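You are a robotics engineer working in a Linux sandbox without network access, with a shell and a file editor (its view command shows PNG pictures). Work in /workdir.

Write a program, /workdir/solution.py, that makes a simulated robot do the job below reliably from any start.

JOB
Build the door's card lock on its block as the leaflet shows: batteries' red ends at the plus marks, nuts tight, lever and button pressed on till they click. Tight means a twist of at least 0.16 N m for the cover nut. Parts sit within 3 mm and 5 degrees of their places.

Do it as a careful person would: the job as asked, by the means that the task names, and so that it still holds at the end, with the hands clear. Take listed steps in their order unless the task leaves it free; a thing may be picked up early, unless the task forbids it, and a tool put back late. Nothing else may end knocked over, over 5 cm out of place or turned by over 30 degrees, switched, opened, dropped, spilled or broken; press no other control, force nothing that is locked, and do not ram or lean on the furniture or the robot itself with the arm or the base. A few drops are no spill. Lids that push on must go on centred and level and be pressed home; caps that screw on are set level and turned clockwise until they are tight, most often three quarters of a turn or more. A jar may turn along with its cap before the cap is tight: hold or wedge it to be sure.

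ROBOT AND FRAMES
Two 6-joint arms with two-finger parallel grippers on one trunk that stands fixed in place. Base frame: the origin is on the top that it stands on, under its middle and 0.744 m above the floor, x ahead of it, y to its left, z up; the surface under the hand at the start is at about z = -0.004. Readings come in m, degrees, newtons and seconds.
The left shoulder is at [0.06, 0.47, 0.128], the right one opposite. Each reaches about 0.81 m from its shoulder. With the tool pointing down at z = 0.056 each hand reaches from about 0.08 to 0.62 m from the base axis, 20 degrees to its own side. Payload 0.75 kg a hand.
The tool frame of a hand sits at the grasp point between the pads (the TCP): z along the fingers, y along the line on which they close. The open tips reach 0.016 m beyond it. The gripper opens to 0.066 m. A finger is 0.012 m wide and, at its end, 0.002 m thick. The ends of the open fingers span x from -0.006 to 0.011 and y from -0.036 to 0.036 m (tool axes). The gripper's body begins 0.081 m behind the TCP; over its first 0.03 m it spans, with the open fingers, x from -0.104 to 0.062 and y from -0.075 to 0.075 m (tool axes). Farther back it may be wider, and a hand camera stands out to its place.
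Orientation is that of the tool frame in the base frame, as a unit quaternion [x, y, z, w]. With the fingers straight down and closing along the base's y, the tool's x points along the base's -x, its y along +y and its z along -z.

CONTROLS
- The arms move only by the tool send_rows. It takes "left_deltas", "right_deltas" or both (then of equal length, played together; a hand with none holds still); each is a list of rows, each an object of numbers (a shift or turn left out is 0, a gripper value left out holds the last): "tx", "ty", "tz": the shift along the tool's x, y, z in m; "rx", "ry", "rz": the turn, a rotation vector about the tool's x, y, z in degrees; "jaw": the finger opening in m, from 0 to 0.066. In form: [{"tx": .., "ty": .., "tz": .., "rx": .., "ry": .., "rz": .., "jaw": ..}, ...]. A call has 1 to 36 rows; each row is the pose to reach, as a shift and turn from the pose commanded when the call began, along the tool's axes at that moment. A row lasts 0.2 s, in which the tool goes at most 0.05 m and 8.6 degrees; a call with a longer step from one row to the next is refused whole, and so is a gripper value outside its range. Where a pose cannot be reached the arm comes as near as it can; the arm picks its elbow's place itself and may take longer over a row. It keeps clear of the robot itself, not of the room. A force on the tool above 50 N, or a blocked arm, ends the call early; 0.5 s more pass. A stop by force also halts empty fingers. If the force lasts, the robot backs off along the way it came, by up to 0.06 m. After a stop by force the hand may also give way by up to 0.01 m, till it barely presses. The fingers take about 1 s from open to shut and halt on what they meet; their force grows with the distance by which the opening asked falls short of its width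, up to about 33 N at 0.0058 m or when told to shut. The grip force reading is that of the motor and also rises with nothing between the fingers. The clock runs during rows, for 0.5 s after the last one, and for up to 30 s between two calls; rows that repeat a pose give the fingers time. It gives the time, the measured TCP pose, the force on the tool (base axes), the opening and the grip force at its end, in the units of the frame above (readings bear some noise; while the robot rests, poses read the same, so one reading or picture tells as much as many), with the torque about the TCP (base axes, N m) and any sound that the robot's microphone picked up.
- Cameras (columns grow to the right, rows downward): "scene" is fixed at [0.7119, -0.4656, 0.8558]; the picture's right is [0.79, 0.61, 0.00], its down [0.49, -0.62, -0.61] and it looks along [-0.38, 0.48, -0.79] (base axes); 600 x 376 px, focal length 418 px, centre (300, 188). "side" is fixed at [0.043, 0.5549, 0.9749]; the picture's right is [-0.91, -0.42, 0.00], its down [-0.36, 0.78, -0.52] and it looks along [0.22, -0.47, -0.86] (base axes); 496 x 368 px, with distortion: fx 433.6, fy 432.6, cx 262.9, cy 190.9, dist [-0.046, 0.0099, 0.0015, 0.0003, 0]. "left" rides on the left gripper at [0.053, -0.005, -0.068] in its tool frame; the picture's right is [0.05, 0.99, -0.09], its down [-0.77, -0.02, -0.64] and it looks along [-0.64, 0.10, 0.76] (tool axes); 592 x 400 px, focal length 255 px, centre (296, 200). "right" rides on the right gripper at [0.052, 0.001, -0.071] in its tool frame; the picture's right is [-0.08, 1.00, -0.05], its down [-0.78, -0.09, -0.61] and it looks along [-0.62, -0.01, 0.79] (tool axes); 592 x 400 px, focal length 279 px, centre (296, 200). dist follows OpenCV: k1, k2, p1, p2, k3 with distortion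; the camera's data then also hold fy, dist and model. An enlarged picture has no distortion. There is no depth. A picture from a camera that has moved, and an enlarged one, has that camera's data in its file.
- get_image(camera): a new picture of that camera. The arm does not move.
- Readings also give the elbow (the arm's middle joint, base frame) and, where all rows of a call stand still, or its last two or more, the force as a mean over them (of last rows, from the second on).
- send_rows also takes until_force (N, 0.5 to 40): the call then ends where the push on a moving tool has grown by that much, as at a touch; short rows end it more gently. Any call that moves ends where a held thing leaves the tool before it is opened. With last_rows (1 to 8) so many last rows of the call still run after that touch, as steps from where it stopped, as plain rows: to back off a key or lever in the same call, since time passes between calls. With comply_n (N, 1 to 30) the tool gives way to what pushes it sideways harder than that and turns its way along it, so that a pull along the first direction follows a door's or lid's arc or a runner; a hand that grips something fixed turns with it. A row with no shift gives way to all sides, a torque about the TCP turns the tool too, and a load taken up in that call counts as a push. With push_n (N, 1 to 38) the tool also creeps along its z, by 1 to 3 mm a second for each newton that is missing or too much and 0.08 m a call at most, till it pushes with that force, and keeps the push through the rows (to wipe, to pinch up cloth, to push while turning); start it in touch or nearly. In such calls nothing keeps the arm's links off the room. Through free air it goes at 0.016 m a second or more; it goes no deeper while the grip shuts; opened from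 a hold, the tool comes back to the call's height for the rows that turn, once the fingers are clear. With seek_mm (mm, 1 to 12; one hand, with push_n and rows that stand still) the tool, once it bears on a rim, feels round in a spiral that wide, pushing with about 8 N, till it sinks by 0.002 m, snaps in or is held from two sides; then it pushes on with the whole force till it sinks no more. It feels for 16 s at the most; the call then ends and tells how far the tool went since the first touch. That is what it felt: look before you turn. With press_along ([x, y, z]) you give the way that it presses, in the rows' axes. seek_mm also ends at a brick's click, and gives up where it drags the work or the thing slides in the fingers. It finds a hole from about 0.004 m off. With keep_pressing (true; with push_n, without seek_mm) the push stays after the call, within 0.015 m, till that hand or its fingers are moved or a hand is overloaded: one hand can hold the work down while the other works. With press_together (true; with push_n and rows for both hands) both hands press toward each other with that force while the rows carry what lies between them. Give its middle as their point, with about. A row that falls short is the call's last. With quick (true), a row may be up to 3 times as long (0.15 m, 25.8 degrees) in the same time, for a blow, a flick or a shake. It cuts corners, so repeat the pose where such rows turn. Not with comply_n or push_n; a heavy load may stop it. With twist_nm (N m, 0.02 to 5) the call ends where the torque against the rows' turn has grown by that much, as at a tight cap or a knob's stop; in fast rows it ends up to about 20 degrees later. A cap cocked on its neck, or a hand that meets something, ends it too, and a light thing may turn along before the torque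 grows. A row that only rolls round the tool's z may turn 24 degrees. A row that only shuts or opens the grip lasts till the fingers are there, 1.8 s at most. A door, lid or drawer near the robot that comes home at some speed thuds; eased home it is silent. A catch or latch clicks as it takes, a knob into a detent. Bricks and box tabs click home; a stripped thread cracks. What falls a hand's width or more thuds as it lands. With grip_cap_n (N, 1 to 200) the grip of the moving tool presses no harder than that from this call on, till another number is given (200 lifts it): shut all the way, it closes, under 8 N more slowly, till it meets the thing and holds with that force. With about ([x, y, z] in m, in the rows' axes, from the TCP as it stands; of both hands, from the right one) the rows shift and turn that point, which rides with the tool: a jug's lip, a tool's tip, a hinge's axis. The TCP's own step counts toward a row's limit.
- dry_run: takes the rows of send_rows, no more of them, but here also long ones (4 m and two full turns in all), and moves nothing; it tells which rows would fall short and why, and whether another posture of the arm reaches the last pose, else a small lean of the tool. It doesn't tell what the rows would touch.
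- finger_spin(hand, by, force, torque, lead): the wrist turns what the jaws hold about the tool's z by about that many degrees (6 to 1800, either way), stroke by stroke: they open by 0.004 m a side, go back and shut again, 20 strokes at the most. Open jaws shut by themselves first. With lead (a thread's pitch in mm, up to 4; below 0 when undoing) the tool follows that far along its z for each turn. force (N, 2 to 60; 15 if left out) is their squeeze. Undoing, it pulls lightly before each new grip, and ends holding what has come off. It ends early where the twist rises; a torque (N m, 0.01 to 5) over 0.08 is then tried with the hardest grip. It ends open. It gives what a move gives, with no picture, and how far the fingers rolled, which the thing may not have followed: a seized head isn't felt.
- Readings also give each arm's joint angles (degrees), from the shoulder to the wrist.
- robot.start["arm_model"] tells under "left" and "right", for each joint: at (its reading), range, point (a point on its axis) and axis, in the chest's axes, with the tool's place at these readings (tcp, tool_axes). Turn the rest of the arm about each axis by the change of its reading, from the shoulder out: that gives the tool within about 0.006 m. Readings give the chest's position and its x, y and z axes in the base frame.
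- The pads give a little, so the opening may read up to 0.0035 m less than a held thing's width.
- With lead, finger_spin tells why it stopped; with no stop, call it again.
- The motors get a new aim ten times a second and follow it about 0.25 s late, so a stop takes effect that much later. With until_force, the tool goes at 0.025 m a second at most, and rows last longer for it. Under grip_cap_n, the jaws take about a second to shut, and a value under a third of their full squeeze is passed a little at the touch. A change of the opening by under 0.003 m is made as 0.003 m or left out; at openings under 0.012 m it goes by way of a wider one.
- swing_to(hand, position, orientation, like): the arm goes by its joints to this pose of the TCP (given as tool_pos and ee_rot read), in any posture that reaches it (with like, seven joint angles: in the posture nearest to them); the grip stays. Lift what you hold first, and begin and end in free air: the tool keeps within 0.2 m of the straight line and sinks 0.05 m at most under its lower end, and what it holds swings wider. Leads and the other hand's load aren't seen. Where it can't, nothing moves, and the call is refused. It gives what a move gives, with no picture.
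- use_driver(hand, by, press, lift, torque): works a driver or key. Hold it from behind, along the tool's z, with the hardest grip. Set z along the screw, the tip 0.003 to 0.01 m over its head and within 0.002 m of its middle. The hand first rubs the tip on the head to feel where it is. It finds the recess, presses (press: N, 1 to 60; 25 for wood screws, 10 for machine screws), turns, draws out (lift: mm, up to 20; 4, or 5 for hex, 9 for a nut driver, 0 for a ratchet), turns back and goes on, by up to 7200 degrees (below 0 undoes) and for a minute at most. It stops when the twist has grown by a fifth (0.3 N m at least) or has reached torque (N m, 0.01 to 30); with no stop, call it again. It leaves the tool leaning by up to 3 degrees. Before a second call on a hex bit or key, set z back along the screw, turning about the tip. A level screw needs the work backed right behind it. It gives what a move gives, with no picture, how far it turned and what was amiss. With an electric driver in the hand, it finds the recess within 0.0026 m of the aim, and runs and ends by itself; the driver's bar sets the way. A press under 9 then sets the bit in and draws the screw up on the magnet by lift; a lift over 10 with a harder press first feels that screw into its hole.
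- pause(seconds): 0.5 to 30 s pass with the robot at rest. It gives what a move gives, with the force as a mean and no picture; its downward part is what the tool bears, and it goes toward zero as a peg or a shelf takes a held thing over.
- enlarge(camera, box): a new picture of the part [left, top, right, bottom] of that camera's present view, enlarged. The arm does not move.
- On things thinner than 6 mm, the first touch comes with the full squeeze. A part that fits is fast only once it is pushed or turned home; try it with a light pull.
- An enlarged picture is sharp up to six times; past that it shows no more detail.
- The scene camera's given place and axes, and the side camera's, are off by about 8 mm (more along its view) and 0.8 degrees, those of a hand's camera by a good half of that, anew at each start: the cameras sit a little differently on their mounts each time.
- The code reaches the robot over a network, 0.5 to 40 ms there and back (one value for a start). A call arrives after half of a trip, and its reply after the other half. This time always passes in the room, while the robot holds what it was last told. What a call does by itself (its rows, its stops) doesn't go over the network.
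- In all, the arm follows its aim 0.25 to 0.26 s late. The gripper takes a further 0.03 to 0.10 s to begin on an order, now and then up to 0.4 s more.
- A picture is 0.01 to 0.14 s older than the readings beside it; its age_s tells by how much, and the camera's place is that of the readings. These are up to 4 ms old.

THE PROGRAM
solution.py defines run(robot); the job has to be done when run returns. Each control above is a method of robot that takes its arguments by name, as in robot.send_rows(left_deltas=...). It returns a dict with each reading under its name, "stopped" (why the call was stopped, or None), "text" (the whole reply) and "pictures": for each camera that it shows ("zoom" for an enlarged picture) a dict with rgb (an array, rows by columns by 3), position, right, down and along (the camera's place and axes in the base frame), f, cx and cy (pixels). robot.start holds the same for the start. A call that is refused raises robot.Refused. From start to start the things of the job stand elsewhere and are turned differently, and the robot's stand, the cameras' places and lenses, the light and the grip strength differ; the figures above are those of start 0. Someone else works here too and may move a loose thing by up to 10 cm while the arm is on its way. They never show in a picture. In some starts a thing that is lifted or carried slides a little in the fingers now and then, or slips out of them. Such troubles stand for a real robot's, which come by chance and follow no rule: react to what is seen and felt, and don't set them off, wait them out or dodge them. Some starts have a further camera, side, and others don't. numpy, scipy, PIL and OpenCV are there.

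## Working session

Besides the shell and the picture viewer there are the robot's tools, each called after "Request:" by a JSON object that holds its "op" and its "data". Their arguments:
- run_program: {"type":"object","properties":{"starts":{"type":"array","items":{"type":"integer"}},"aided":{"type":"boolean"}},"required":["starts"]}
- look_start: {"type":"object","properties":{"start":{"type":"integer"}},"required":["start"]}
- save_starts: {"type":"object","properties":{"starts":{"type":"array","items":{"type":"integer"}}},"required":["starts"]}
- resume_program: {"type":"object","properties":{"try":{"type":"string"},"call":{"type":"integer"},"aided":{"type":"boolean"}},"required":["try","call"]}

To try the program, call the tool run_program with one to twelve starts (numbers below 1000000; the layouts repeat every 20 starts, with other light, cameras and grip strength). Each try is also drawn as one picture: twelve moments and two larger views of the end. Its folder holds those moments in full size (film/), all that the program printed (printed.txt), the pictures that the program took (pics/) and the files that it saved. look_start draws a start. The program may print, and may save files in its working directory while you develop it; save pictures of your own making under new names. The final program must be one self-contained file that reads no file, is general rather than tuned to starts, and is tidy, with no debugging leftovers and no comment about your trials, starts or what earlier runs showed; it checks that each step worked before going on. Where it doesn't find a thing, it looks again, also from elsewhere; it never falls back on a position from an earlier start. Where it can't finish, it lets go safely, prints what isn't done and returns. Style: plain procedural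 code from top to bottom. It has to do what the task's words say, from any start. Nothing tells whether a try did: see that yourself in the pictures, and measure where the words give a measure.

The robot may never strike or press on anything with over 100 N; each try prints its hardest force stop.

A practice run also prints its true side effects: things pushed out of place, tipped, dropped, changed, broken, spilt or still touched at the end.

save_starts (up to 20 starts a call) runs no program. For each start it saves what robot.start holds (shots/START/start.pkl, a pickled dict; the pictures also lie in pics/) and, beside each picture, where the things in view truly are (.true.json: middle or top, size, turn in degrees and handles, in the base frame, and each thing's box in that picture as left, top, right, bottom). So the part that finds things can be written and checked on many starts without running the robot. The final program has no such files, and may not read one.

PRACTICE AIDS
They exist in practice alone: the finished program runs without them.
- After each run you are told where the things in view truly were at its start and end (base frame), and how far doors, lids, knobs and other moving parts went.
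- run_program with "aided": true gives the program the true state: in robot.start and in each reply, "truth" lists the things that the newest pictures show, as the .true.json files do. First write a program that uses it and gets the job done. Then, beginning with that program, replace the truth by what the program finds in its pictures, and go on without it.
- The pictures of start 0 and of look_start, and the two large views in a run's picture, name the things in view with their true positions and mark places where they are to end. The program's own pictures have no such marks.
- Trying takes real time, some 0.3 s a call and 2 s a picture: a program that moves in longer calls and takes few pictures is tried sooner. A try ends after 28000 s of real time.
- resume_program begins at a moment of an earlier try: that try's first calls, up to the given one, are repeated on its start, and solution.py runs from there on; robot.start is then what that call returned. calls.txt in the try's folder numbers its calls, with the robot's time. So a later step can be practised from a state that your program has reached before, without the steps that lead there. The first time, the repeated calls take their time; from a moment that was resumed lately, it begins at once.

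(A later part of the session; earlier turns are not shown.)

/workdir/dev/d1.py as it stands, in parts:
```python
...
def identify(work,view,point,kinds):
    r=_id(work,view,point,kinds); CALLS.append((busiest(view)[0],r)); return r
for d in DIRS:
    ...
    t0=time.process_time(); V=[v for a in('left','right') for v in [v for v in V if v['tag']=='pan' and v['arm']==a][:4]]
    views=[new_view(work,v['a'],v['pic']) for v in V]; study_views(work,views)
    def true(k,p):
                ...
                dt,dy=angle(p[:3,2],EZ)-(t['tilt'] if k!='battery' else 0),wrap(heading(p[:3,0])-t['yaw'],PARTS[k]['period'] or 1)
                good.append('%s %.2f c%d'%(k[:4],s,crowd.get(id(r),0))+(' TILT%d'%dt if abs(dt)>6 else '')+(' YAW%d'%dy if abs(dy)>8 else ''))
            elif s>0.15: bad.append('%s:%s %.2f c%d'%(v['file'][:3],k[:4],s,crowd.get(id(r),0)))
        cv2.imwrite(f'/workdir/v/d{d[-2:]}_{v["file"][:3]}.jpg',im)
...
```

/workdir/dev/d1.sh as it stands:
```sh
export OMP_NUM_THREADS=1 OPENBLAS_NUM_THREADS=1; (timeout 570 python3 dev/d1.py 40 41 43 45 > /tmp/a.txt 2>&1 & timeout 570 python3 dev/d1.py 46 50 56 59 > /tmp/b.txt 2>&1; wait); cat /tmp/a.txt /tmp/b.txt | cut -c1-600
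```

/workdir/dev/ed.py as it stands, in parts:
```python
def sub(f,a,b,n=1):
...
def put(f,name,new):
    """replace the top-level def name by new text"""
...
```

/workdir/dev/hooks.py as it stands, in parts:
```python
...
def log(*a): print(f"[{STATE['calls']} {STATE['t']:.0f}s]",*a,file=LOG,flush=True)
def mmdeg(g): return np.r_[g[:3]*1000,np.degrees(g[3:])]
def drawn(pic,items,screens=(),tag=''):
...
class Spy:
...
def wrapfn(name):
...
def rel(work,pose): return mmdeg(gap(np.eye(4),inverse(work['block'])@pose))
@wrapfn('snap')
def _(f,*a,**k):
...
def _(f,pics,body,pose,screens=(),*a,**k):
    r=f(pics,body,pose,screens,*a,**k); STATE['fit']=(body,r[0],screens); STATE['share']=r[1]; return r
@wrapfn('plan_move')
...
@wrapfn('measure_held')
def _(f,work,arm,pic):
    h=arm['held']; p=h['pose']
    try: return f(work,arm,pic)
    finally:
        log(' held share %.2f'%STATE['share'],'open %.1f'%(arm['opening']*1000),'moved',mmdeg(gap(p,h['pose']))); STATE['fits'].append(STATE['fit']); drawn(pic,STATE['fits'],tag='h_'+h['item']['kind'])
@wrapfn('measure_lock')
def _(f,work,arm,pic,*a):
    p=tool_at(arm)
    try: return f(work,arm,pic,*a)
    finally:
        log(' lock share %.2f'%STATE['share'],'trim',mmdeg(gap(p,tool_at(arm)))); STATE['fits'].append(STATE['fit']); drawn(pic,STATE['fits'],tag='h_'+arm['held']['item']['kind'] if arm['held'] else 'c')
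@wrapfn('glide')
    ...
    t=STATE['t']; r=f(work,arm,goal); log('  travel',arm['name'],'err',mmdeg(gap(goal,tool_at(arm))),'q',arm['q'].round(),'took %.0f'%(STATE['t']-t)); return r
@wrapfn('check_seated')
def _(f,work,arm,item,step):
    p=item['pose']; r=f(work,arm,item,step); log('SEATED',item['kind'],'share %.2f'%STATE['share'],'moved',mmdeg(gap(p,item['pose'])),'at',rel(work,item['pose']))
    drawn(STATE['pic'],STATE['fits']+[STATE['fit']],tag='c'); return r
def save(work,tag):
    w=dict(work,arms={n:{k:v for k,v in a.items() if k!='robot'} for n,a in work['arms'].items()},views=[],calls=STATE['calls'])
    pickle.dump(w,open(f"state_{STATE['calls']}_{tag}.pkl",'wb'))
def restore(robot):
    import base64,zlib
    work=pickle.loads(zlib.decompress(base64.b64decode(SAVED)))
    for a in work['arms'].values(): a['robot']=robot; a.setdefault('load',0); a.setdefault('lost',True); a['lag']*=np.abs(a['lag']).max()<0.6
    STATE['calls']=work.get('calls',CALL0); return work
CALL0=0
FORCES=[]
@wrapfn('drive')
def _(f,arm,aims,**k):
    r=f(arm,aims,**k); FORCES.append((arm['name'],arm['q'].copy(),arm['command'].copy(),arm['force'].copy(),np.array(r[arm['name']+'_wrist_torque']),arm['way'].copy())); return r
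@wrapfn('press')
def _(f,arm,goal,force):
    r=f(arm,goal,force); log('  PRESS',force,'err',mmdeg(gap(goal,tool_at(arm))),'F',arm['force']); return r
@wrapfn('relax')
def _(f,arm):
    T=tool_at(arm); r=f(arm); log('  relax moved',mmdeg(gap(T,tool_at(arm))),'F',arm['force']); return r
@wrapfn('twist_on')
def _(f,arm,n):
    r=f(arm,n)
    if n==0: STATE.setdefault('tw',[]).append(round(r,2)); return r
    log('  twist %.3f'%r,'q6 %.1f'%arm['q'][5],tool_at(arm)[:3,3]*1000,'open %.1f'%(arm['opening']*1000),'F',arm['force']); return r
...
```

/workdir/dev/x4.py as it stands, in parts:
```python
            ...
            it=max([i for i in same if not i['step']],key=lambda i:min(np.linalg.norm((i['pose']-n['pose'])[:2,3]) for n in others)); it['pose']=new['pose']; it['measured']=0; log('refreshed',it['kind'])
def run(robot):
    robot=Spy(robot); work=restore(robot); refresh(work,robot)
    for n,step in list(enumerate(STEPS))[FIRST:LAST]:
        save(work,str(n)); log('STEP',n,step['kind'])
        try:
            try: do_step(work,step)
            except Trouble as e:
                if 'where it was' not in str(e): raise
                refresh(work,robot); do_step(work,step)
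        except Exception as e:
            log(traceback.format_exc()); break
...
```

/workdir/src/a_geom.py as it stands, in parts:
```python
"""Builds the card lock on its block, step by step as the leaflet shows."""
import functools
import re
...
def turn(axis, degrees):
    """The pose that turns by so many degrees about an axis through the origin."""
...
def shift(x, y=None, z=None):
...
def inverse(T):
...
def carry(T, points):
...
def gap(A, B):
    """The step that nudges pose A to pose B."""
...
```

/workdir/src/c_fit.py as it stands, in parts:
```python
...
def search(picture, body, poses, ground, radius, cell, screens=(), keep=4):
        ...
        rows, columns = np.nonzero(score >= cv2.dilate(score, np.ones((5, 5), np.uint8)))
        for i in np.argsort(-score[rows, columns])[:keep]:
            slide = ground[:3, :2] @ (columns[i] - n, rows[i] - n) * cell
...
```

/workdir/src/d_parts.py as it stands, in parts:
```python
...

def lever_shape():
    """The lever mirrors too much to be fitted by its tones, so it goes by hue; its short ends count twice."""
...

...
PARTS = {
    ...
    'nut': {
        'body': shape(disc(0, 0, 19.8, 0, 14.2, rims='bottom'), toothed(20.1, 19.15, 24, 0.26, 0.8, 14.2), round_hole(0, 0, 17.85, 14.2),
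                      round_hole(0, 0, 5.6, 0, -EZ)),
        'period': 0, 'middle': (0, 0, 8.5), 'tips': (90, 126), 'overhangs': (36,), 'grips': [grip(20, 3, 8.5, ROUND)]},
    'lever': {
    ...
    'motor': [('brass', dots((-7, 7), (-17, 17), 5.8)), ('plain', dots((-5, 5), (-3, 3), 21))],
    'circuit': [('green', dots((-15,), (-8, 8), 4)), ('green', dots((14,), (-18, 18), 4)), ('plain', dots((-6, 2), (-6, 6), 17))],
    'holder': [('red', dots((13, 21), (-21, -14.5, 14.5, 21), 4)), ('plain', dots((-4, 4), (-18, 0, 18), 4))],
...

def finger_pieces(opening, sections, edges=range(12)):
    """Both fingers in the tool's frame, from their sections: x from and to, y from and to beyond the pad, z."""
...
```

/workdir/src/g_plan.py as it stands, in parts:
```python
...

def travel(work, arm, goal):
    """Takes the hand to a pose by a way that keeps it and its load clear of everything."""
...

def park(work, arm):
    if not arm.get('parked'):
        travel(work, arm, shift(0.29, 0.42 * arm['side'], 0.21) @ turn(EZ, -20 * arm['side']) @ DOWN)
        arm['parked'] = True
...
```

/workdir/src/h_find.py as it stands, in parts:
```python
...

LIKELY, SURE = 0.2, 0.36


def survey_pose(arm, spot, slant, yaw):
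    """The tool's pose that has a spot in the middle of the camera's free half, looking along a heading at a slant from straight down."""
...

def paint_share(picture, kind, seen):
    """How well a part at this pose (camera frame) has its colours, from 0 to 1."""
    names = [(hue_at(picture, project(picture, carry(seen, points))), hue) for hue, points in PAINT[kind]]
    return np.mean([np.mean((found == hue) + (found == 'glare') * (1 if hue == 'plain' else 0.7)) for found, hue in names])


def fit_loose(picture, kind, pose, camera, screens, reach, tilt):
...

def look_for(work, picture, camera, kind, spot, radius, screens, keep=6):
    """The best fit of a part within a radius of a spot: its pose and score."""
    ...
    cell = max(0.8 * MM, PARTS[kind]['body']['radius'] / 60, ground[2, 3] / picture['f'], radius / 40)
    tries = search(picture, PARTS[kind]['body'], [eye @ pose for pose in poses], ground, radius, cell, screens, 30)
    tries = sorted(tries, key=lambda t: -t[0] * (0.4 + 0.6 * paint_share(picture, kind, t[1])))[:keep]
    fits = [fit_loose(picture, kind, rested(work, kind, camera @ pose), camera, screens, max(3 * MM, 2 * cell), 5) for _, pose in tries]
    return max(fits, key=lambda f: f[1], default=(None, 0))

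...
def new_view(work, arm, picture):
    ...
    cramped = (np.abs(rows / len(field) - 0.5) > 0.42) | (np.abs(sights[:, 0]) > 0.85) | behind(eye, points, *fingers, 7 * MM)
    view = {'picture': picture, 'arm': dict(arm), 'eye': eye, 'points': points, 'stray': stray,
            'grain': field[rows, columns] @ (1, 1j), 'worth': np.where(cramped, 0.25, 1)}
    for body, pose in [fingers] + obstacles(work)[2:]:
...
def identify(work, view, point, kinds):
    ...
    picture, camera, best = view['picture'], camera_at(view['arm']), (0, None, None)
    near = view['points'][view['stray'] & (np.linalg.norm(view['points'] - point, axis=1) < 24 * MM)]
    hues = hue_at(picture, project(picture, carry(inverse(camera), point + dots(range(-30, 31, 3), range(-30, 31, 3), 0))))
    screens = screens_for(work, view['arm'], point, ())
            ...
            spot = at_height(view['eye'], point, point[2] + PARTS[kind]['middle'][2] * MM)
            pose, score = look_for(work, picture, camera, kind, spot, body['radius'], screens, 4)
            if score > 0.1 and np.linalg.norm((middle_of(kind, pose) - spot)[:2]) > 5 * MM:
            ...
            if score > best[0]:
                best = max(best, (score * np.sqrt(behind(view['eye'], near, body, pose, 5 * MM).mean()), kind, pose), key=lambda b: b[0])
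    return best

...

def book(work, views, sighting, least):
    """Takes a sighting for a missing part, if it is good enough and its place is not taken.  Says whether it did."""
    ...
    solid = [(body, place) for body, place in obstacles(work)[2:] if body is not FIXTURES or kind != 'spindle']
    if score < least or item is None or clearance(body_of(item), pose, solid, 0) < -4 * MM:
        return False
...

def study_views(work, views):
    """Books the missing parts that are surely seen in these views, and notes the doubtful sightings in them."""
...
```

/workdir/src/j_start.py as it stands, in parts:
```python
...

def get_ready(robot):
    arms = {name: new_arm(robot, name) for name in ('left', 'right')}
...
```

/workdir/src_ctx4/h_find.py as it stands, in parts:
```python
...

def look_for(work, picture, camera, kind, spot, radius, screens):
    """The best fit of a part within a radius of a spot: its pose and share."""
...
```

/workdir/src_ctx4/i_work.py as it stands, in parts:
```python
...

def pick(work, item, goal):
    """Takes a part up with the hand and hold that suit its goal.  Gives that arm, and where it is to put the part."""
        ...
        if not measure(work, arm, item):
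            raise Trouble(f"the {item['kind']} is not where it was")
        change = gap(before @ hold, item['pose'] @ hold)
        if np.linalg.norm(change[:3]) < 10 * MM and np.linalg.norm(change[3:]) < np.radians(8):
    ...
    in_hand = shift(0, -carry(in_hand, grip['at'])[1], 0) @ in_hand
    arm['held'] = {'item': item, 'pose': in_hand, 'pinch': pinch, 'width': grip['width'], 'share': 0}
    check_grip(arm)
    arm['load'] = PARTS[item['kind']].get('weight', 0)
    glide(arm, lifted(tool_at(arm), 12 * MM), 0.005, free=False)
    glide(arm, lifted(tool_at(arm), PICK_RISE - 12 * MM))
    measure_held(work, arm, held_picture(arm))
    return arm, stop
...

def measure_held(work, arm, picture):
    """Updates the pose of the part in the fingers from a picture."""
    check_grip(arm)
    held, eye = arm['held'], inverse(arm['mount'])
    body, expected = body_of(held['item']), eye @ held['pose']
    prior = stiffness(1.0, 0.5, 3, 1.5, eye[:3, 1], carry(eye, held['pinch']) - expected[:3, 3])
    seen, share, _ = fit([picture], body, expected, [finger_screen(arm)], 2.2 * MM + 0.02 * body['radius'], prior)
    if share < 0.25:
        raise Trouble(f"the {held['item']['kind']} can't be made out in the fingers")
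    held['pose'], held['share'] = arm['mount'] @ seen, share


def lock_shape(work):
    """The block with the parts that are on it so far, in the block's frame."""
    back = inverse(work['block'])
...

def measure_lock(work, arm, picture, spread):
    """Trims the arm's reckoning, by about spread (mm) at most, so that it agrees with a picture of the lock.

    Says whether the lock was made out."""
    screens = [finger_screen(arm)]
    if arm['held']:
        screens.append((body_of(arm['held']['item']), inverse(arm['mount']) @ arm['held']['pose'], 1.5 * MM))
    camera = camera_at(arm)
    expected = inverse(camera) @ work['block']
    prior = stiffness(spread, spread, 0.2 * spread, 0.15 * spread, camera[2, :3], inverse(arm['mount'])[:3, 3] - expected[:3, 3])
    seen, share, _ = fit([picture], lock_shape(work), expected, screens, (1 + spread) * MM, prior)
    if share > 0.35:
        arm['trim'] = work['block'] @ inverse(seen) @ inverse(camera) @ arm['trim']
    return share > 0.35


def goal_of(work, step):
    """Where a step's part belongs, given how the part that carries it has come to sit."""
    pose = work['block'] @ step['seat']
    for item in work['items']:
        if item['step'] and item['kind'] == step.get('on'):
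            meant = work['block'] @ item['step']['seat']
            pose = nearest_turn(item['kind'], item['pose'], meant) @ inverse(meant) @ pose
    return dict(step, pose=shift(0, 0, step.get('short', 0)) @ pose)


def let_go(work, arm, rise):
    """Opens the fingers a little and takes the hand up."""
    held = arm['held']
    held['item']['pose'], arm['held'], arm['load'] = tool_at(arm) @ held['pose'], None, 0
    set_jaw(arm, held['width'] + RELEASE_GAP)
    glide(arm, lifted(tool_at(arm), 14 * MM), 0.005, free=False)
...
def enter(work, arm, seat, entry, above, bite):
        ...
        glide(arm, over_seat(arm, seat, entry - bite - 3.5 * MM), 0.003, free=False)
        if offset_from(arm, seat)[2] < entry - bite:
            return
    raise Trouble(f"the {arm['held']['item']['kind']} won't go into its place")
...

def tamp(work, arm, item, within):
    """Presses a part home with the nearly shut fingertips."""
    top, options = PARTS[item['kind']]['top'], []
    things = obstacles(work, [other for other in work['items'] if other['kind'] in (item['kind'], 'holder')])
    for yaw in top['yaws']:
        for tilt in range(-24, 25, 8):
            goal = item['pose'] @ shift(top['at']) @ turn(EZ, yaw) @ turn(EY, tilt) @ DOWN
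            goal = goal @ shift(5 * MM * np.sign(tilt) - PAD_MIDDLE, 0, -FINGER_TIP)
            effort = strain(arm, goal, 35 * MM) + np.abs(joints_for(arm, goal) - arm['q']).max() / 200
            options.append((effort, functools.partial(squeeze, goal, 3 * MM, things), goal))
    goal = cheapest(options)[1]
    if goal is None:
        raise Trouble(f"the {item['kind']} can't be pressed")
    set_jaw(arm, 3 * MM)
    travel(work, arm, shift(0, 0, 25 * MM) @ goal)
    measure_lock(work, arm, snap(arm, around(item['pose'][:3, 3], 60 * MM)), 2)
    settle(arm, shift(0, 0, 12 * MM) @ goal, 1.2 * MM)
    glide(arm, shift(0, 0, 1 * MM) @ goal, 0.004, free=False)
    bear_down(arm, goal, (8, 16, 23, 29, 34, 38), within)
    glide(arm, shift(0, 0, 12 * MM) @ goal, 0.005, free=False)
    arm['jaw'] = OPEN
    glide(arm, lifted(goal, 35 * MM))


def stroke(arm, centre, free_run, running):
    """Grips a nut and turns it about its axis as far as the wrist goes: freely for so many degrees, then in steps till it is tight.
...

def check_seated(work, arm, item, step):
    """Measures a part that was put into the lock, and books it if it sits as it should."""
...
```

View /workdir/v/a.png

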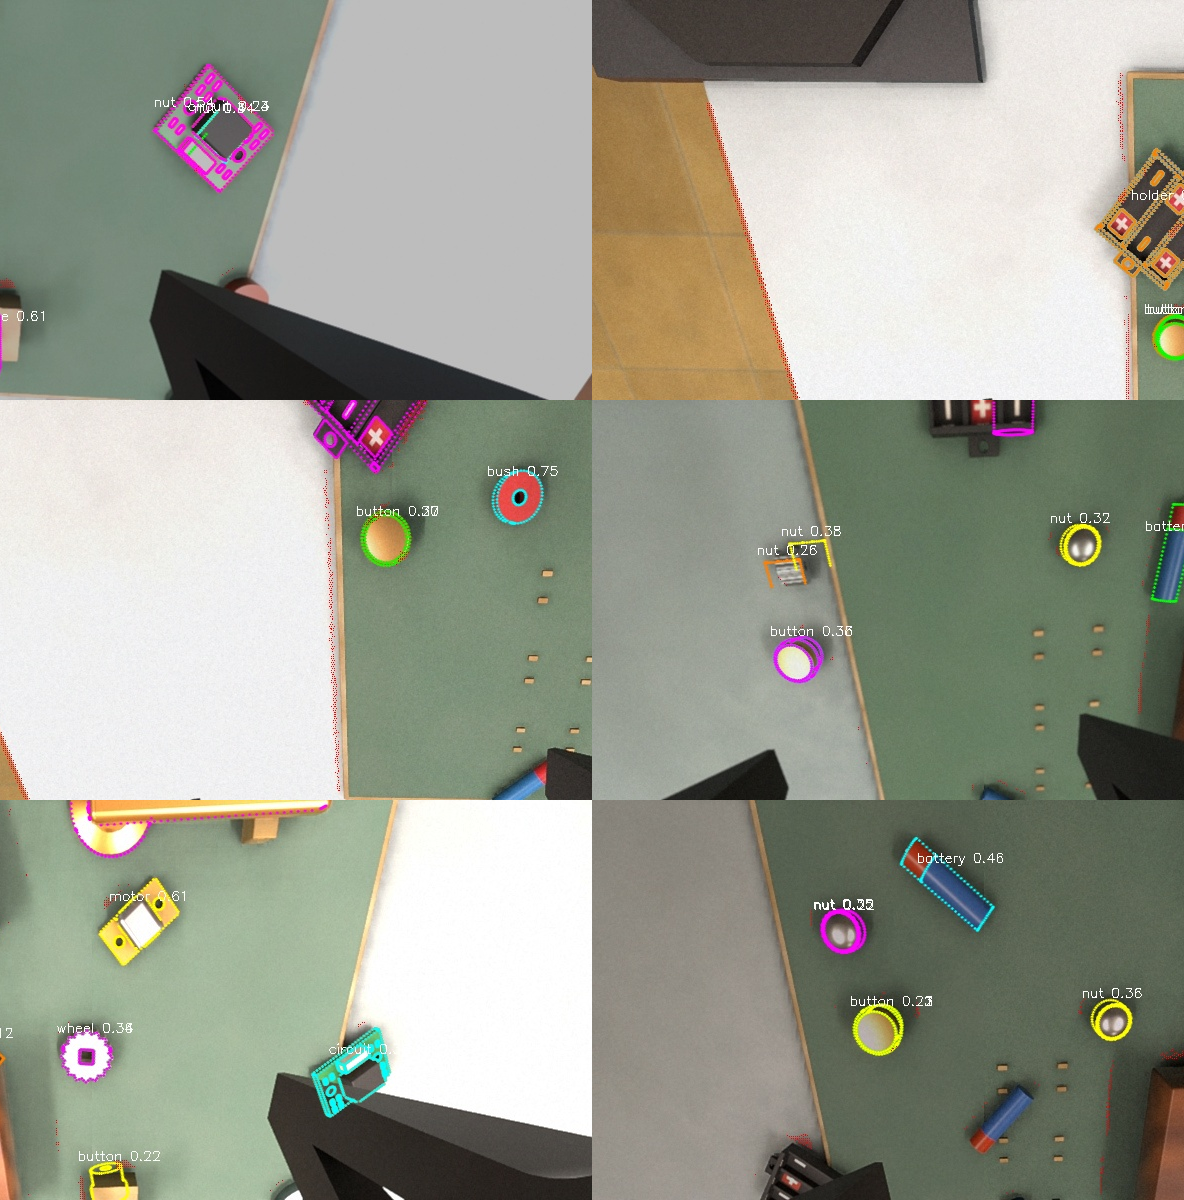

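```bash
cd /workdir && python3 - <<'E'
import sys; sys.path.insert(0,'dev')
from ed import *
sub('d_parts.py',"""        'body': shape(disc(0, 0, 19.8, 0, 14.2, rims='bottom'), toothed(20.1, 19.15, 24, 0.26, 0.8, 14.2), round_hole(0, 0, 17.85, 14.2),
                      round_hole(0, 0, 5.6, 0, -EZ)),
        'period'""","""        'body': nut_shape(), 'period'""")
sub('d_parts.py',"def lever_shape",'''def nut_shape():
    slopes = np.radians(np.arange(5, 35, 6))
    out = np.c_[np.sin(slopes), 0 * slopes, np.cos(slopes)]
    dome = mark(edge_rows(15.9 * out + 1.1 * EZ, np.cross(EY, out), out @ turn(EZ, 15)[:3, :3], out @ turn(EZ, -15)[:3, :3], 0.01))
    knurl = mark(line((10, 0.35, 1), (10, 0.35, 13), EX, EX)[::3])
    return shape(disc(0, 0, 19.8, 0, 14.2, rims='bottom'), toothed(20.1, 19.15, 24, 0.26, 0.8, 14.2), round_hole(0, 0, 17.85, 14.2),
                 round_hole(0, 0, 5.6, 0, -EZ), *[moved(piece, turn(EZ, by)) for by in range(0, 360, 30) for piece in (dome, knurl)])


def lever_shape''')
sub('d_parts.py',"[('green', dots((-15,), (-8, 8), 4)), ('green', dots((14,), (-18, 18), 4)), ('plain', dots((-6, 2), (-6, 6), 17))]","[('plain', dots((-6, 2), (-6, 6), 17))]")
sub('d_parts.py',"def finger_pieces(",'''# The score above which a sighting of each kind is trusted.  Half of it will do for want of a better one.
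SURE = {'spindle': 0.42, 'cassette': 0.36, 'bush': 0.46, 'wheel': 0.44, 'motor': 0.44, 'circuit': 0.34, 'holder': 0.38, 'battery': 0.38,
        'cover': 0.45, 'nut': 0.3, 'lever': 0.34, 'button': 0.3}


def finger_pieces(''')
sub('d_parts.py',"}\n\n\n# The score","}\n# The score")
sub('h_find.py',"LIKELY, SURE = 0.2, 0.36\n\n\n","")
put('h_find.py','paint_share','''
def paint_share(picture, kind, seen):
    """How well a part at this pose (camera frame) has its colours, from 0 to 1."""
    names = [(hue_at(picture, project(picture, carry(seen, points))), hue) for hue, points in PAINT[kind]]
    return np.mean([min(1.5 * np.mean(found == hue) + 0.9 * np.mean(found == 'glare'), 1) for found, hue in names])
''')
sub('h_find.py',"'stray': stray,\n","'stray': stray, 'sightings': [], 'tried': {},\n")
put('h_find.py','busiest','''
def busiest(view, tried):
    """The untried point round which stray edges crowd the most in more than one direction, and how much they do."""
    points, grains, worth = (view[key][view['stray']] for key in ('points', 'grain', 'worth'))
    if len(points) < 8:
        return 0, None
    near = cKDTree(points[::4]).sparse_distance_matrix(cKDTree(points), 14 * MM, output_type='coo_matrix').astype(bool).tocsr()
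    crowd = (near @ np.abs(grains) - np.abs(near @ grains)) * worth[::4]
    for point in tried:
        crowd *= np.linalg.norm(points[::4] - point, axis=1) > 22 * MM
    return crowd.max(), points[::4][crowd.argmax()]
''')
sub('h_find.py',"""                best = max(best, (score * np.sqrt(behind(view['eye'], near, body, pose, 5 * MM).mean()), kind, pose), key=lambda b: b[0])
""","""                own = behind(view['eye'], points, body, pose, 4 * MM)
                crowd = np.abs(grains[own]).sum() - abs(grains[own].sum())
                best = max(best, (score * min(own[near].mean() / 0.8, 1) * min(crowd / 30, 1), kind, pose), key=lambda b: b[0])
""")
sub('h_find.py',"""    near = view['points'][view['stray'] & (np.linalg.norm(view['points'] - point, axis=1) < 24 * MM)]
""","""    points, grains = view['points'][view['stray']], view['grain'][view['stray']]
    near = np.linalg.norm(points - point, axis=1) < 24 * MM
""")
sub('h_find.py',"def book(work, views, sighting, least):","def book(work, views, sighting, strictness=1.0):")
sub('h_find.py',"if score < least or item is None or","if item is None or score < strictness * SURE[kind] or")
put('h_find.py','study_views','''
def study_views(work, views, strictness):
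    """Books the missing parts that these views show.  The small plain ones, which a bit of another part may mimic, come last."""
    stand = carry(work['board'], np.r_[SPINDLE_STAND, 0] * MM)
    for view in views:
        if not view['tried'] and any(item['kind'] == 'spindle' for item in missing(work)):
            screens = screens_for(work, view['arm'], stand, ())
            pose, score = look_for(work, view['picture'], camera_at(view['arm']), 'spindle', stand, 4 * MM, screens)
            book(work, views, (score, 'spindle', pose))
    for small in (False, True):
        while kinds := sorted({item['kind'] for item in missing(work) if (item['kind'] in ('spindle', 'nut', 'button')) == small}):
            (crowd, point), view = max(((busiest(view, view['tried'].setdefault(small, [])), view) for view in views), key=lambda pair: pair[0][0])
            if crowd < 10:
                break
            view['tried'][small].append(point)
            view['sightings'].append(identify(work, view, point, kinds))
            book(work, views, view['sightings'][-1])
        for sighting in sorted((sighting for view in views for sighting in view['sightings']), key=lambda sighting: -sighting[0]):
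            book(work, views, sighting, strictness)
''')
sub('dev/d1.py',"study_views(work,views)","study_views(work,views,0.7)")
sub('dev/d1.py',"CALLS.append((busiest(view)[0],r))","CALLS.append((0,r))")
sub('dev/d1.py',"%s %.2f c%d'%(k[:4],s,crowd.get(id(r),0))","%s %.2f'%(k[:4],s)")
sub('dev/d1.py',"%.2f c%d'%(v['file'][:3],k[:4],s,crowd.get(id(r),0))","%.2f'%(v['file'][:3],k[:4],s)")
E
bash dev/d1.sh
```

```text
40 cpu 26 34 MISSING [] FALSE v03:circ 0.18, v03:circ 0.25, v10:nut 0.18, v11:bush 0.23
     batt 0.35, batt 0.38, batt 0.44, batt 0.44, batt 0.48, bush 0.70, butt 0.40, cass 0.37, circ 0.52, cove 0.74, hold 0.48, leve 0.38, moto 0.65, nut 0.23 TILT90, nut 0.25, nut 0.29, spin 0.43, whee 0.70
41 cpu 24 26 MISSING [] FALSE v04:moto 0.41, v04:moto 0.16
     batt 0.39, batt 0.45, batt 0.60, bush 0.29 TILT90, bush 0.32 TILT90, butt 0.45, cass 0.62, circ 0.57, cove 0.60, hold 0.65, leve 0.46, moto 0.56, nut 0.37, nut 0.48, whee 0.79
43 cpu 16 21 MISSING [] FALSE 
     batt 0.52, batt 0.56, batt 0.61, bush 0.72, butt 0.42, cass 0.60, circ 0.45, cove 0.52, hold 0.54, leve 0.34 YAW11, moto 0.59, nut 0.39, nut 0.48, whee 0.82
45 cpu 18 21 MISSING [] FALSE v13:cass 0.15, v13:cass 0.15
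     batt 0.45, batt 0.48, batt 0.62, bush 0.76, butt 0.35, cass 0.65, circ 0.66, cove 0.79, hold 0.28, hold 0.54, leve 0.42, moto 0.61, nut 0.31, nut 0.41, whee 0.70
46 cpu 15 19 MISSING [] FALSE 
     batt 0.43, batt 0.51, batt 0.61, bush 0.62, butt 0.61, cass 0.39, circ 0.40, cove 0.70, hold 0.59, leve 0.45, moto 0.55, nut 0.30, nut 0.38, whee 0.71
50 cpu 30 26 MISSING [] FALSE v00:butt 0.16
     batt 0.47, batt 0.52, batt 0.56, bush 0.73, butt 0.26, cass 0.47, circ 0.46, cove 0.53, hold 0.56, leve 0.29, leve 0.42, leve 0.44, moto 0.60, nut 0.30, nut 0.33, whee 0.33, whee 0.35
56 cpu 21 22 MISSING [] FALSE 
     batt 0.46, batt 0.47, batt 0.59, bush 0.70, butt 0.45, cass 0.48, circ 0.29, circ 0.45, cove 0.71, hold 0.52, leve 0.44, moto 0.65, nut 0.32, nut 0.36, whee 0.71
59 cpu 16 20 MISSING [] FALSE 
     batt 0.44, batt 0.52, batt 0.52, bush 0.63, butt 0.34, cass 0.48, circ 0.49, cove 0.50, hold 0.55, leve 0.44, moto 0.48, nut 0.35, nut 0.37, whee 0.68
```

```bash
cd /workdir && python3 - <<'E'
import sys; sys.path.insert(0,'dev')
from ed import *
sub('c_fit.py',"for i in np.argsort(-score[rows, columns])[:keep]:","for i in np.argsort(-score[rows, columns])[:4]:")
sub('h_find.py',"""    tries = search(picture, PARTS[kind]['body'], [eye @ pose for pose in poses], ground, radius, cell, screens, 30)
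    tries = sorted(tries, key=lambda t: -t[0] * (0.4 + 0.6 * paint_share(picture, kind, t[1])))[:keep]
    fits = [fit_loose(picture, kind, rested(work, kind, camera @ pose), camera, screens, max(3 * MM, 2 * cell), 5) for _, pose in tries]
""","""    by_tilt, fits = {}, []
    for match, pose in search(picture, PARTS[kind]['body'], [eye @ pose for pose in poses], ground, radius, cell, screens, None):
        by_tilt.setdefault(round(angle(pose[:3, 2], eye[:3, 2])), []).append((match, pose))
    for tries in by_tilt.values():
        for _, pose in sorted(tries[:10], key=lambda t: -t[0] * (0.4 + 0.6 * paint_share(picture, kind, t[1])))[:3]:
            fits.append(fit_loose(picture, kind, rested(work, kind, camera @ pose), camera, screens, max(3 * MM, 2 * cell), 5))
""")
sub('h_find.py',"radius, screens, keep=6):","radius, screens):")
sub('h_find.py',"screens, 4)","screens)",0)
put('h_find.py','measure','''
def reachable_view(arm, spot):
    """A survey pose for a spot that this arm reaches, or None."""
    poses = (survey_pose(arm, spot, slant, yaw * arm['side']) for yaw in (0, -45, -90, 45) for slant in (5, 15, -8, 28))
    return next((pose for pose in poses if joint_room(joints_for(arm, pose)) > 5), None)


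def find_parts(work, last_seen=None):
    """Looks over the table till no part is missing, beginning where one was last seen."""
    stops = [(arm, np.array([x, y * arm['side'], 0]), slant, yaw * arm['side'])
             for some in (SURVEY[:4], SURVEY[4:]) for arm in work['arms'].values() for x, y, slant, yaw in some]
    if last_seen is not None:
        stops.sort(key=lambda stop: np.linalg.norm(stop[1] - last_seen) + (stop[1][1] * last_seen[1] < 0))
    stops = [(arm, survey_pose(arm, *rest)) for arm, *rest in stops]
    if last_seen is not None:
        stops.insert(0, (stops[0][0], reachable_view(stops[0][0], last_seen * (1, 1, 0))))
    views = []
    for count, (arm, pose) in enumerate(stops, 1):
        if pose is None or joint_room(joints_for(arm, pose)) < 0:
            continue
        take_turn(work, arm)
        arm['jaw'] = OPEN
        travel(work, arm, pose)
        views.append(new_view(work, arm, panorama(arm)))
        if last_seen is not None or count >= 8:
            study_views(work, views, 0.7 if count > 2 else 0.85)
        if not missing(work):
            return
    study_views(work, views, 0.5)


def measure(work, arm, item):
    """Looks at a loose part from where the hand is and updates its pose.  Says whether it is there."""
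    kind, camera = item['kind'], camera_at(arm)
    spot = middle_of(kind, item['pose'])
    picture, screens = snap(arm, around(carry(item['pose'], body_of(item)['points']), 12 * MM)), screens_for(work, arm, spot, [item])
    pose, score = fit_loose(picture, kind, item['pose'], camera, screens, 2.5 * MM, 3)
    if score < 0.9 * item['measured'] or not item['measured']:
        pose, score = max((pose, score), look_for(work, picture, camera, kind, spot, 15 * MM, screens), key=lambda f: f[1])
    if score < 0.7 * SURE[kind]:
        return False
    at_rest = None if kind == 'spindle' else settled(work, kind, pose)
    if at_rest is not None:
        at_rest, rest_score = fit_loose(picture, kind, at_rest, camera, screens, 2.5 * MM, 0.15)
        pose = at_rest if rest_score > 0.8 * score else pose
    item['pose'], item['measured'] = squared(kind, nearest_turn(kind, pose, item['pose'])), score
    return True
''')
sub('i_work.py',"""            raise Trouble(f"the {item['kind']} is not where it was")
""","""            lose(item, item['pose'])
            raise Trouble(f"the {item['kind']} is not where it was")
""")
sub('i_work.py',"def pick(",'''def lose(item, pose):
    item['pose'], item['step'], item['last seen'] = None, None, middle_of(item['kind'], pose)


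def pick(''')
sub('i_work.py',", 'width': grip['width'], 'share': 0}",", 'width': grip['width']}")
put('i_work.py','measure_held','''
def measure_held(work, arm, picture):
    """Updates the pose of the part in the fingers from a picture."""
    check_grip(arm)
    held, eye, screens = arm['held'], inverse(arm['mount']), [finger_screen(arm)]
    body, expected = body_of(held['item']), eye @ held['pose']
    closing, pinch = eye[:3, 1], carry(eye, held['pinch']) - expected[:3, 3]
    steady = fit([picture], body, expected, screens, 2.2 * MM + 0.02 * body['radius'], stiffness(1.0, 0.5, 0.8, 1.2, closing, pinch))[:2]
    slid = fit_widely(picture, body, expected, screens, 4 * MM, stiffness(7, 0.6, 12, 1.5, closing, pinch), 16)
    seen, share = slid if slid[1] > 1.1 * steady[1] + 0.02 else steady
    if share < 0.25:
        raise Trouble(f"the {held['item']['kind']} can't be made out in the fingers")
    held['pose'] = arm['mount'] @ seen
''')
sub('i_work.py',"measure_held(work, arm,","measure_held(arm,",0)
put('i_work.py','measure_lock','''
def measure_lock(work, arm, picture, spread):
    """Trims the arm's reckoning, which may be off by about spread (mm), so that it agrees with a picture of the lock.

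    Says whether the lock was made out."""
    screens, lock, camera = [finger_screen(arm)], lock_shape(work), camera_at(arm)
    if arm['held']:
        screens.append((body_of(arm['held']['item']), inverse(arm['mount']) @ arm['held']['pose'], 1.5 * MM))
    expected, tool = inverse(camera) @ work['block'], inverse(arm['mount'])[:3, 3]
    prior = stiffness(spread, spread, 0.2 * spread, 0.15 * spread, camera[2, :3], tool - expected[:3, 3])
    seen, share, _ = fit([picture], lock, expected, screens, (1 + spread) * MM, prior)
    if spread > 1:
        below = expected @ shift(carry(inverse(expected), tool) * (1, 1, 0))
        turned = [below @ turn(EZ, yaw) @ inverse(below) @ expected for yaw in np.arange(-6, 7, 1.5)]
        pushed = [fit([picture], lock, pose, screens, 2.5 * MM, prior) for _, pose in search(picture, lock, turned, below, 20 * MM, MM, screens)]
        seen, share, _ = max([(seen, share, 0.07), *((pose, part, 0) for pose, part, _ in pushed)], key=lambda f: f[1] + f[2])
    if share > 0.3:
        arm['trim'] = work['block'] @ inverse(seen) @ inverse(camera) @ arm['trim']
    return share > 0.3


def follow_block(work, arm):
    """Where the trim is too large to be the arm's error, takes it that the block has been pushed."""
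    back, here = inverse(arm['trim']), tool_at(arm)[:3, 3]
    push = shift((carry(back, here) - here) * (1, 1, 0) + here) @ turn(EZ, heading(back[:3, 0])) @ shift(-here)
    if np.linalg.norm(carry(push, here) - here) > 3 * MM or abs(heading(push[:3, 0])) > 1:
        work['block'], arm['trim'] = push @ work['block'], push @ arm['trim']
        for item in work['items']:
            if item['step']:
                item['pose'] = push @ item['pose']
''')
sub('i_work.py',"""        if offset_from(arm, seat)[2] < entry - bite:
""","""        check_grip(arm)
        if offset_from(arm, seat)[2] < entry - bite:
""")
put('i_work.py','tamp','''
def tamp(work, arm, item, within):
    """Presses a part that is on the lock home with the nearly shut fingertips."""
    top, options = PARTS[item['kind']]['top'], []
    things = obstacles(work, [other for other in work['items'] if other['kind'] in (item['kind'], 'holder')])
    spot = np.r_[carry(item['pose'], top['at'])[:2], carry(work['block'] @ item['step']['seat'], top['at'])[2]]
    for yaw in top['yaws']:
        for tilt in range(-24, 25, 8):
            goal = shift(spot) @ turn(EZ, heading(item['pose'][:3, 0]) + yaw) @ turn(EY, tilt) @ DOWN
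            goal = goal @ shift(5 * MM * np.sign(tilt) - PAD_MIDDLE, 0, -FINGER_TIP)
            effort = strain(arm, goal, 35 * MM) + np.abs(joints_for(arm, goal) - arm['q']).max() / 200
            options.append((effort, functools.partial(squeeze, goal, 3 * MM, things), goal))
    goal = cheapest(options)[1]
    if goal is None:
        raise Trouble(f"the {item['kind']} can't be pressed")
    set_jaw(arm, 3 * MM)
    travel(work, arm, shift(0, 0, 25 * MM) @ goal)
    measure_lock(work, arm, snap(arm, around(item['pose'][:3, 3], 60 * MM)), 2)
    settle(arm, shift(0, 0, 12 * MM) @ goal, 1.2 * MM)
    glide(arm, shift(0, 0, 1 * MM) @ goal, 0.004, free=False)
    bear_down(arm, goal, (8, 16, 23, 29, 34, 38), within)
    glide(arm, shift(0, 0, 12 * MM) @ goal, 0.005, free=False)
    arm['jaw'] = OPEN
    glide(arm, lifted(goal, 35 * MM))
''')
put('i_work.py','check_seated','''
def check_seated(work, arm, item, seat):
    """Measures a part that was put into the lock at a seat (block frame).  Gives how high over that it is."""
    kind, body, step = item['kind'], body_of(item), item['step']
    picture, item['step'] = snap(arm, around(carry(item['pose'], body['points']), 25 * MM)), None
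    measure_lock(work, arm, picture, 1.5)
    follow_block(work, arm)
    camera, seat = camera_at(arm), work['block'] @ seat
    screens, eye, up = screens_for(work, arm, seat[:3, 3], [item]), inverse(camera), camera[2, :3]
    home = fit([picture], body, eye @ seat, screens, 2 * MM, stiffness(0.6, 0.4, 4, 0.7, up))[:2]
    others = [fit_widely(picture, body, eye @ seat @ shift(0, 0, z * MM), screens, 2 * MM, stiffness(1.2, 3, 6, 4, up)) for z in (2, 6, 10)]
    other = max(others, key=lambda f: f[1])
    seen = other[0] if other[1] > 1.12 * home[1] + 0.03 else home[0]
    item['measured'] = support(picture, body, seen, screens) * (0.4 + 0.6 * paint_share(picture, kind, seen))
    if item['measured'] < 0.5 * SURE[kind]:
        lose(item, seat)
        raise Trouble(f'the {kind} is not where it was put')
    item['pose'] = squared(kind, camera @ seen)
    off = gap(seat, nearest_turn(kind, item['pose'], seat))
    height, slack = off[2], (2.5 if 'top' in PARTS[kind] else 1)
    if np.linalg.norm(off[:3] / (1, 1, slack)) > 2.6 * MM * slack ** 0.5 or np.linalg.norm(off[3:]) > np.radians(4.5 * slack):
        raise Trouble(f'the {kind} does not sit as it should')
    item['step'] = step
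    return height + np.linalg.norm(off[3:5]) * 10 * MM
''')
put('i_work.py','do_step','''
def next_part(work, step):
    """The part to use for a step: the one that it was begun with, or else a loose one, which is sought if need be."""
    items = [item for item in work['items'] if item['kind'] == step['kind'] and (item['step'] is None or item['step'] is step)]
    lost = next((item for item in items if item['pose'] is None), None)
    if lost:
        find_parts(work, lost['last seen'])
    item = min(items, key=lambda item: (item['step'] is None, item['pose'] is None))
    if item['pose'] is None:
        raise Trouble(f"no {step['kind']} was found")
    return item


def do_step(work, step):
    """Fits one part, and makes sure that it sits."""
    item = next_part(work, step)
    goal, item['step'] = goal_of(work, step), None
    for _ in range(5):
        arm, stop = pick(work, item, goal)
        if stop is goal:
            break
        put_down(work, arm, stop)
    else:
        raise Trouble(f"the {item['kind']} can't be brought to its place")
    seat = insert(work, arm, goal)
    if step['kind'] == 'nut':
        tighten(work, arm, seat)
    else:
        let_go(work, arm, max(goal['hover'], 40 * MM))
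    item['pose'], item['step'] = shift(0, 0, -step.get('short', 0)) @ seat, step
    seat = inverse(work['block']) @ item['pose']
    for presses in range(4):
        height = check_seated(work, arm, item, seat)
        if arm['clicked'] if step.get('clicks') else step['kind'] != 'battery' or presses and height < 1.8 * MM:
            return
        tamp(work, arm, item, -3 * MM if step.get('clicks') or presses else 0.5 * MM)
    raise Trouble(f"the {item['kind']} won't go home")


def clear_hand(work, arm):
    """After trouble, stands what the hand still holds on a free spot and takes the hand up."""
    held = arm['held']
    if held and arm['opening'] > 4 * MM and (tool_at(arm) @ held['pose'])[2, 3] > held['item']['pose'][2, 3] + 6 * MM:
        rise(arm, 45 * MM)
        for spot in free_spots(work, held['item']) + [held['item']['pose']]:
            stop = {'pose': spot, 'hover': 30 * MM}
            if best_seat(work, arm, held['item'], stop, inverse(held['pose']), held['width'])[0] < np.inf:
                return put_down(work, arm, stop)
    if held:
        lose(held['item'], tool_at(arm) @ held['pose'])
        arm['held'], arm['load'] = None, 0
    if tool_at(arm)[2, 3] < work['block'][2, 3] + 0.09:
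        set_jaw(arm, arm['opening'] + (10 * MM if arm['jaw'] < arm['opening'] - 2 * MM else 0))
        rise(arm, 45 * MM)
''')
sub('i_work.py',"""    measure_held(arm, held_picture(arm))
    glide(arm, lifted(seat @ inverse(held['pose']), 6 * MM))""","""    with contextlib.suppress(Trouble):
        measure_held(arm, held_picture(arm))
    glide(arm, lifted(seat @ inverse(held['pose']), 6 * MM))""")
sub('a_geom.py',"import functools","import contextlib\nimport functools")
sub('g_plan.py',"def travel(",'''def rise(arm, height):
    """Takes the hand up, as straight as the arm allows."""
    try:
        glide(arm, lifted(tool_at(arm), height), 0.008, free=False)
    except Trouble:
        follow(arm, sweep(arm, arm['q'], raised(arm, arm['q'], height)), free=False)


def travel(''')
put('j_start.py','get_ready','''
def get_ready(work):
    """Finds each hand camera's true place, the errors of the arms and the block."""
    for arm in work['arms'].values():
        follow(arm, sweep(arm, arm['q'], joints_for(arm, parking_pose(arm))))
        find_mount(arm)
    for arm in work['arms'].values():
        study_block(work, arm)
        work['board'] = work['block']
        park(work, arm)


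# ---------------------------------------------------------------- the job

def clear_hands(work):
    for arm in work['arms'].values():
        for _ in range(3):
            with contextlib.suppress(Trouble):
                clear_hand(work, arm)
                break


def see_through(work, step):
    """Does a step, beginning it afresh after each trouble."""
    for attempts_left in range(ATTEMPTS, 0, -1):
        try:
            return do_step(work, step)
        except Trouble as trouble:
            if attempts_left == 1:
                raise
            print(f'Once more: {trouble}.')
            clear_hands(work)


def run(robot):
    about = shift(0.4, 0.03, 0.052) @ turn(EZ, -90)
    work = {'arms': {name: new_arm(robot, name) for name in ('left', 'right')}, 'views': [], 'block': about, 'board': about,
            'items': [{'kind': step['kind'], 'pose': None, 'step': None, 'measured': 0, 'last seen': None} for step in STEPS]}
    to_do = list(STEPS)
    try:
        get_ready(work)
        find_parts(work)
        while to_do:
            see_through(work, to_do[0])
            to_do.pop(0)
        print('The lock is built.')
    except Trouble as trouble:
        print(f"Stopped because {trouble}.  Not fitted: {', '.join(step['kind'] for step in to_do)}.")
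        clear_hands(work)
    for arm in work['arms'].values():
        with contextlib.suppress(Trouble):
            park(work, arm)
''')
sub('j_start.py',"def clear_hands","ATTEMPTS = 8\n\n\ndef clear_hands")
sub('g_plan.py',"shift(0.29, 0.42 * arm['side'], 0.21) @ turn(EZ, -20 * arm['side']) @ DOWN)","parking_pose(arm))")
sub('g_plan.py',"def park(","def parking_pose(arm):\n    return shift(0.29, 0.42 * arm['side'], 0.21) @ turn(EZ, -20 * arm['side']) @ DOWN\n\n\ndef park(")
# hooks
sub('dev/hooks.py',"def _(f,work,arm,pic):\n    h=arm['held']; p=h['pose']\n    try: return f(work,arm,pic)\n    finally:\n        log(' held share %.2f'%STATE['share'],",
"def _(f,arm,pic):\n    h=arm['held']; p=h['pose']; STATE['shares']=[]\n    try: return f(arm,pic)\n    finally:\n        STATE['fit']=(body_of(h['item']),inverse(arm['mount'])@h['pose'],[finger_screen(arm)]); log(' held share',shares(),")
sub('dev/hooks.py',"STATE['share']=r[1];","STATE['share']=r[1]; STATE.setdefault('shares',[]).append(r[1]);")
sub('dev/hooks.py',"@wrapfn('snap')","def shares(): s=STATE['shares'] or [0]; return '%.2f/%.2f'%(s[0],max(s[1:],default=0))\n@wrapfn('snap')")
sub('dev/hooks.py',"    p=tool_at(arm)\n    try: return f(work,arm,pic,*a)\n    finally:\n        log(' lock share %.2f'%STATE['share'],","    p=tool_at(arm); STATE['shares']=[]\n    try: return f(work,arm,pic,*a)\n    finally:\n        STATE['fit']=(STATE['fit'][0],inverse(camera_at(arm))@work['block'],STATE['fit'][2]); s=shares(); STATE['shares']=[]; log(' lock share',s,")
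s=open('dev/hooks.py').read(); a=s.index("@wrapfn('check_seated')"); b=s.index("def save(work")
s=s[:a]+'''@wrapfn('check_seated')
def _(f,work,arm,item,seat):
    try: return f(work,arm,item,seat)
    finally:
        p=item['pose'] if item['pose'] is not None else work['block']@seat
        log('SEATED',item['kind'],'share',shares(),'score %.2f'%item['measured'],'off',mmdeg(gap(work['block']@seat,nearest_turn(item['kind'],p,work['block']@seat))),'at',rel(work,p),arm['clicked'])
        drawn(STATE['pic'],STATE['fits']+[(body_of(item),inverse(camera_at(arm))@p,STATE['fit'][2])],tag='c_'+item['kind'])
@wrapfn('do_step')
def _(f,work,step):
    n=[s is step for s in STEPS].index(True); save(work,str(n)); log('STEP',n,step['kind'],'cpu %.0f'%time.process_time())
    try: return f(work,step)
    except Trouble as e: log('TROUBLE',e,[fr.name for fr in traceback.extract_tb(e.__traceback__) if fr.name[0] not in '_<']); raise
@wrapfn('new_view')
def _(f,work,arm,pic):
    v=f(work,arm,pic); v['call']=STATE['calls']; STATE['views'].append(v); return v
@wrapfn('find_parts')
def _(f,work,*a):
    lost=missing(work); STATE['views']=[]; t=time.process_time()
    try: return f(work,*a)
    finally:
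        V=[]
        for v in STATE['views']:
            pic=v['picture']; name=f"v{v['call']:04d}_pan.jpg"; cv2.imwrite(name,pic['rgb'][...,::-1],[1,95,cv2.IMWRITE_JPEG_SAMPLING_FACTOR,cv2.IMWRITE_JPEG_SAMPLING_FACTOR_444])
            V.append(dict(file=name,tag='pan',f=pic['f'],centre=pic['centre'],arm=v['arm']['name'],q=v['arm']['q'],sightings=v['sightings']))
        pickle.dump(V,open(f"views_{STATE['calls']}.pkl",'wb')); sc={id(p):s for v in V for s,k,p in v['sightings']}
        log('FOUND',len(V),'views cpu %.0f'%(time.process_time()-t),'; '.join(i['kind']+(' NONE' if i['pose'] is None else ' %.2f %s t%.0f'%(sc.get(id(i['pose']),1),(middle_of(i['kind'],i['pose'])*1000).round().astype(int),angle(i['pose'][:3,2],EZ))) for i in lost))
'''+s[b:]
open('dev/hooks.py','w').write(s)
open('dev/x6.py','w').write('''@wrapfn('run')
def _(f,robot):
    try: f(Spy(robot))
    except Exception: log(traceback.format_exc()); print('CRASH')
    log('END cpu %.0f'%time.process_time())
''')
open('dev/x4.py','w').write('''def run(robot):
    robot=Spy(robot); work=restore(robot); work.setdefault('board',work['block'])
    for i in work['items']:
        i.setdefault('measured',0); i.setdefault('last seen',None)
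        if i['step']: i['step']=next(s for s in STEPS if s['kind']==i['kind'] and np.allclose(s['seat'][:2,3],i['step']['seat'][:2,3],atol=0.003))
    try:
        for step in STEPS[FIRST:LAST]: see_through(work,step)
    except Exception as e: log(traceback.format_exc()); print('FAILED',e)
    save(work,'end')
''')
E
python3 dev/build.py dev/hooks.py dev/x4.py runs/027_start2/state_627_13.pkl FIRST=13 LAST=15 ATTEMPTS=2; bash dev/d1.sh | grep -o "^[0-9][0-9] .*\|[a-z]* [0-9.]* TILT[-0-9]*\|[a-z]* [0-9.]* YAW[-0-9]*"
```

```text
2038 lines
40 cpu 30 35 MISSING [] FALSE v03:circ 0.18, v03:circ 0.25, v11:bush 0.23
nut 0.22 TILT39
nut 0.31 TILT127
41 cpu 26 21 MISSING [] FALSE v04:moto 0.41, v04:moto 0.16
43 cpu 23 23 MISSING [] FALSE v04:circ 0.20, v04:circ 0.34, v04:circ 0.24
leve 0.35 YAW9
45 cpu 19 21 MISSING [] FALSE v13:cass 0.15, v13:cass 0.15
46 cpu 17 19 MISSING [] FALSE 
50 cpu 34 26 MISSING [] FALSE v00:butt 0.16
56 cpu 24 21 MISSING [] FALSE 
59 cpu 18 20 MISSING [] FALSE 
```

Request:
{"op": "resume_program", "data": {"try": "027_start2", "call": 627}}

```text
start 2: the program ran to its end; ended at 1259 s after 77 calls; force stops 0; side effects: none; picture: runs/030_start2/film.png
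truly, at the start (base frame, m): square spindle middle [0.431, 0.189, 0.038], turned -87.0 degrees; spring cassette middle [0.281, 0.296, 0.01], turned -85.0 degrees; clutch wheel middle [0.314, 0.163, 0.01], turned 20.0 degrees; bolt bush middle [0.364, 0.32, 0.01], turned -162.0 degrees; lock motor middle [0.291, 0.226, 0.014], turned -49.0 degrees; reader circuit middle [0.475, 0.291, 0.012], turned -127.0 degrees; battery holder middle [0.458, -0.395, 0.011], turned -132.0 degrees; lock battery middle [0.224, -0.371, 0.011], turned -169.0 degrees; lock battery middle [0.37, -0.332, 0.011], turned 3.0 degrees; lock battery middle [0.259, -0.241, 0.011], turned 20.0 degrees; lock cover middle [0.255, -0.065, 0.025], turned 94.0 degrees; cover nut middle [0.288, -0.302, 0.012], turned 133.0 degrees; cover nut middle [0.342, -0.408, 0.012], turned -128.0 degrees; bolt button middle [0.373, -0.39, 0.015], turned 91.0 degrees; lock lever middle [0.19, 0.175, 0.016], turned 31.0 degrees; lock block middle [0.4, -0.054, 0.046], turned -86.0 degrees
truly, at the end (base frame, m): square spindle middle [0.395, 0.001, 0.064], turned -86.0 degrees; lock cover middle [0.402, -0.053, 0.069], turned -86.0 degrees; cover nut middle [0.411, -0.189, 0.087], turned 18.0 degrees; cover nut middle [0.39, 0.082, 0.087], turned 7.0 degrees; bolt button middle [0.374, -0.39, 0.015], turned 91.0 degrees; lock lever middle [0.354, -0.003, 0.094], turned -86.0 degrees; lock block middle [0.401, -0.054, 0.046], turned -86.0 degrees; door lock work board middle [0.341, -0.058, 0.009], turned -86.0 degrees
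Once more: the lever is not where it was put.
FAILED no lever was found
```

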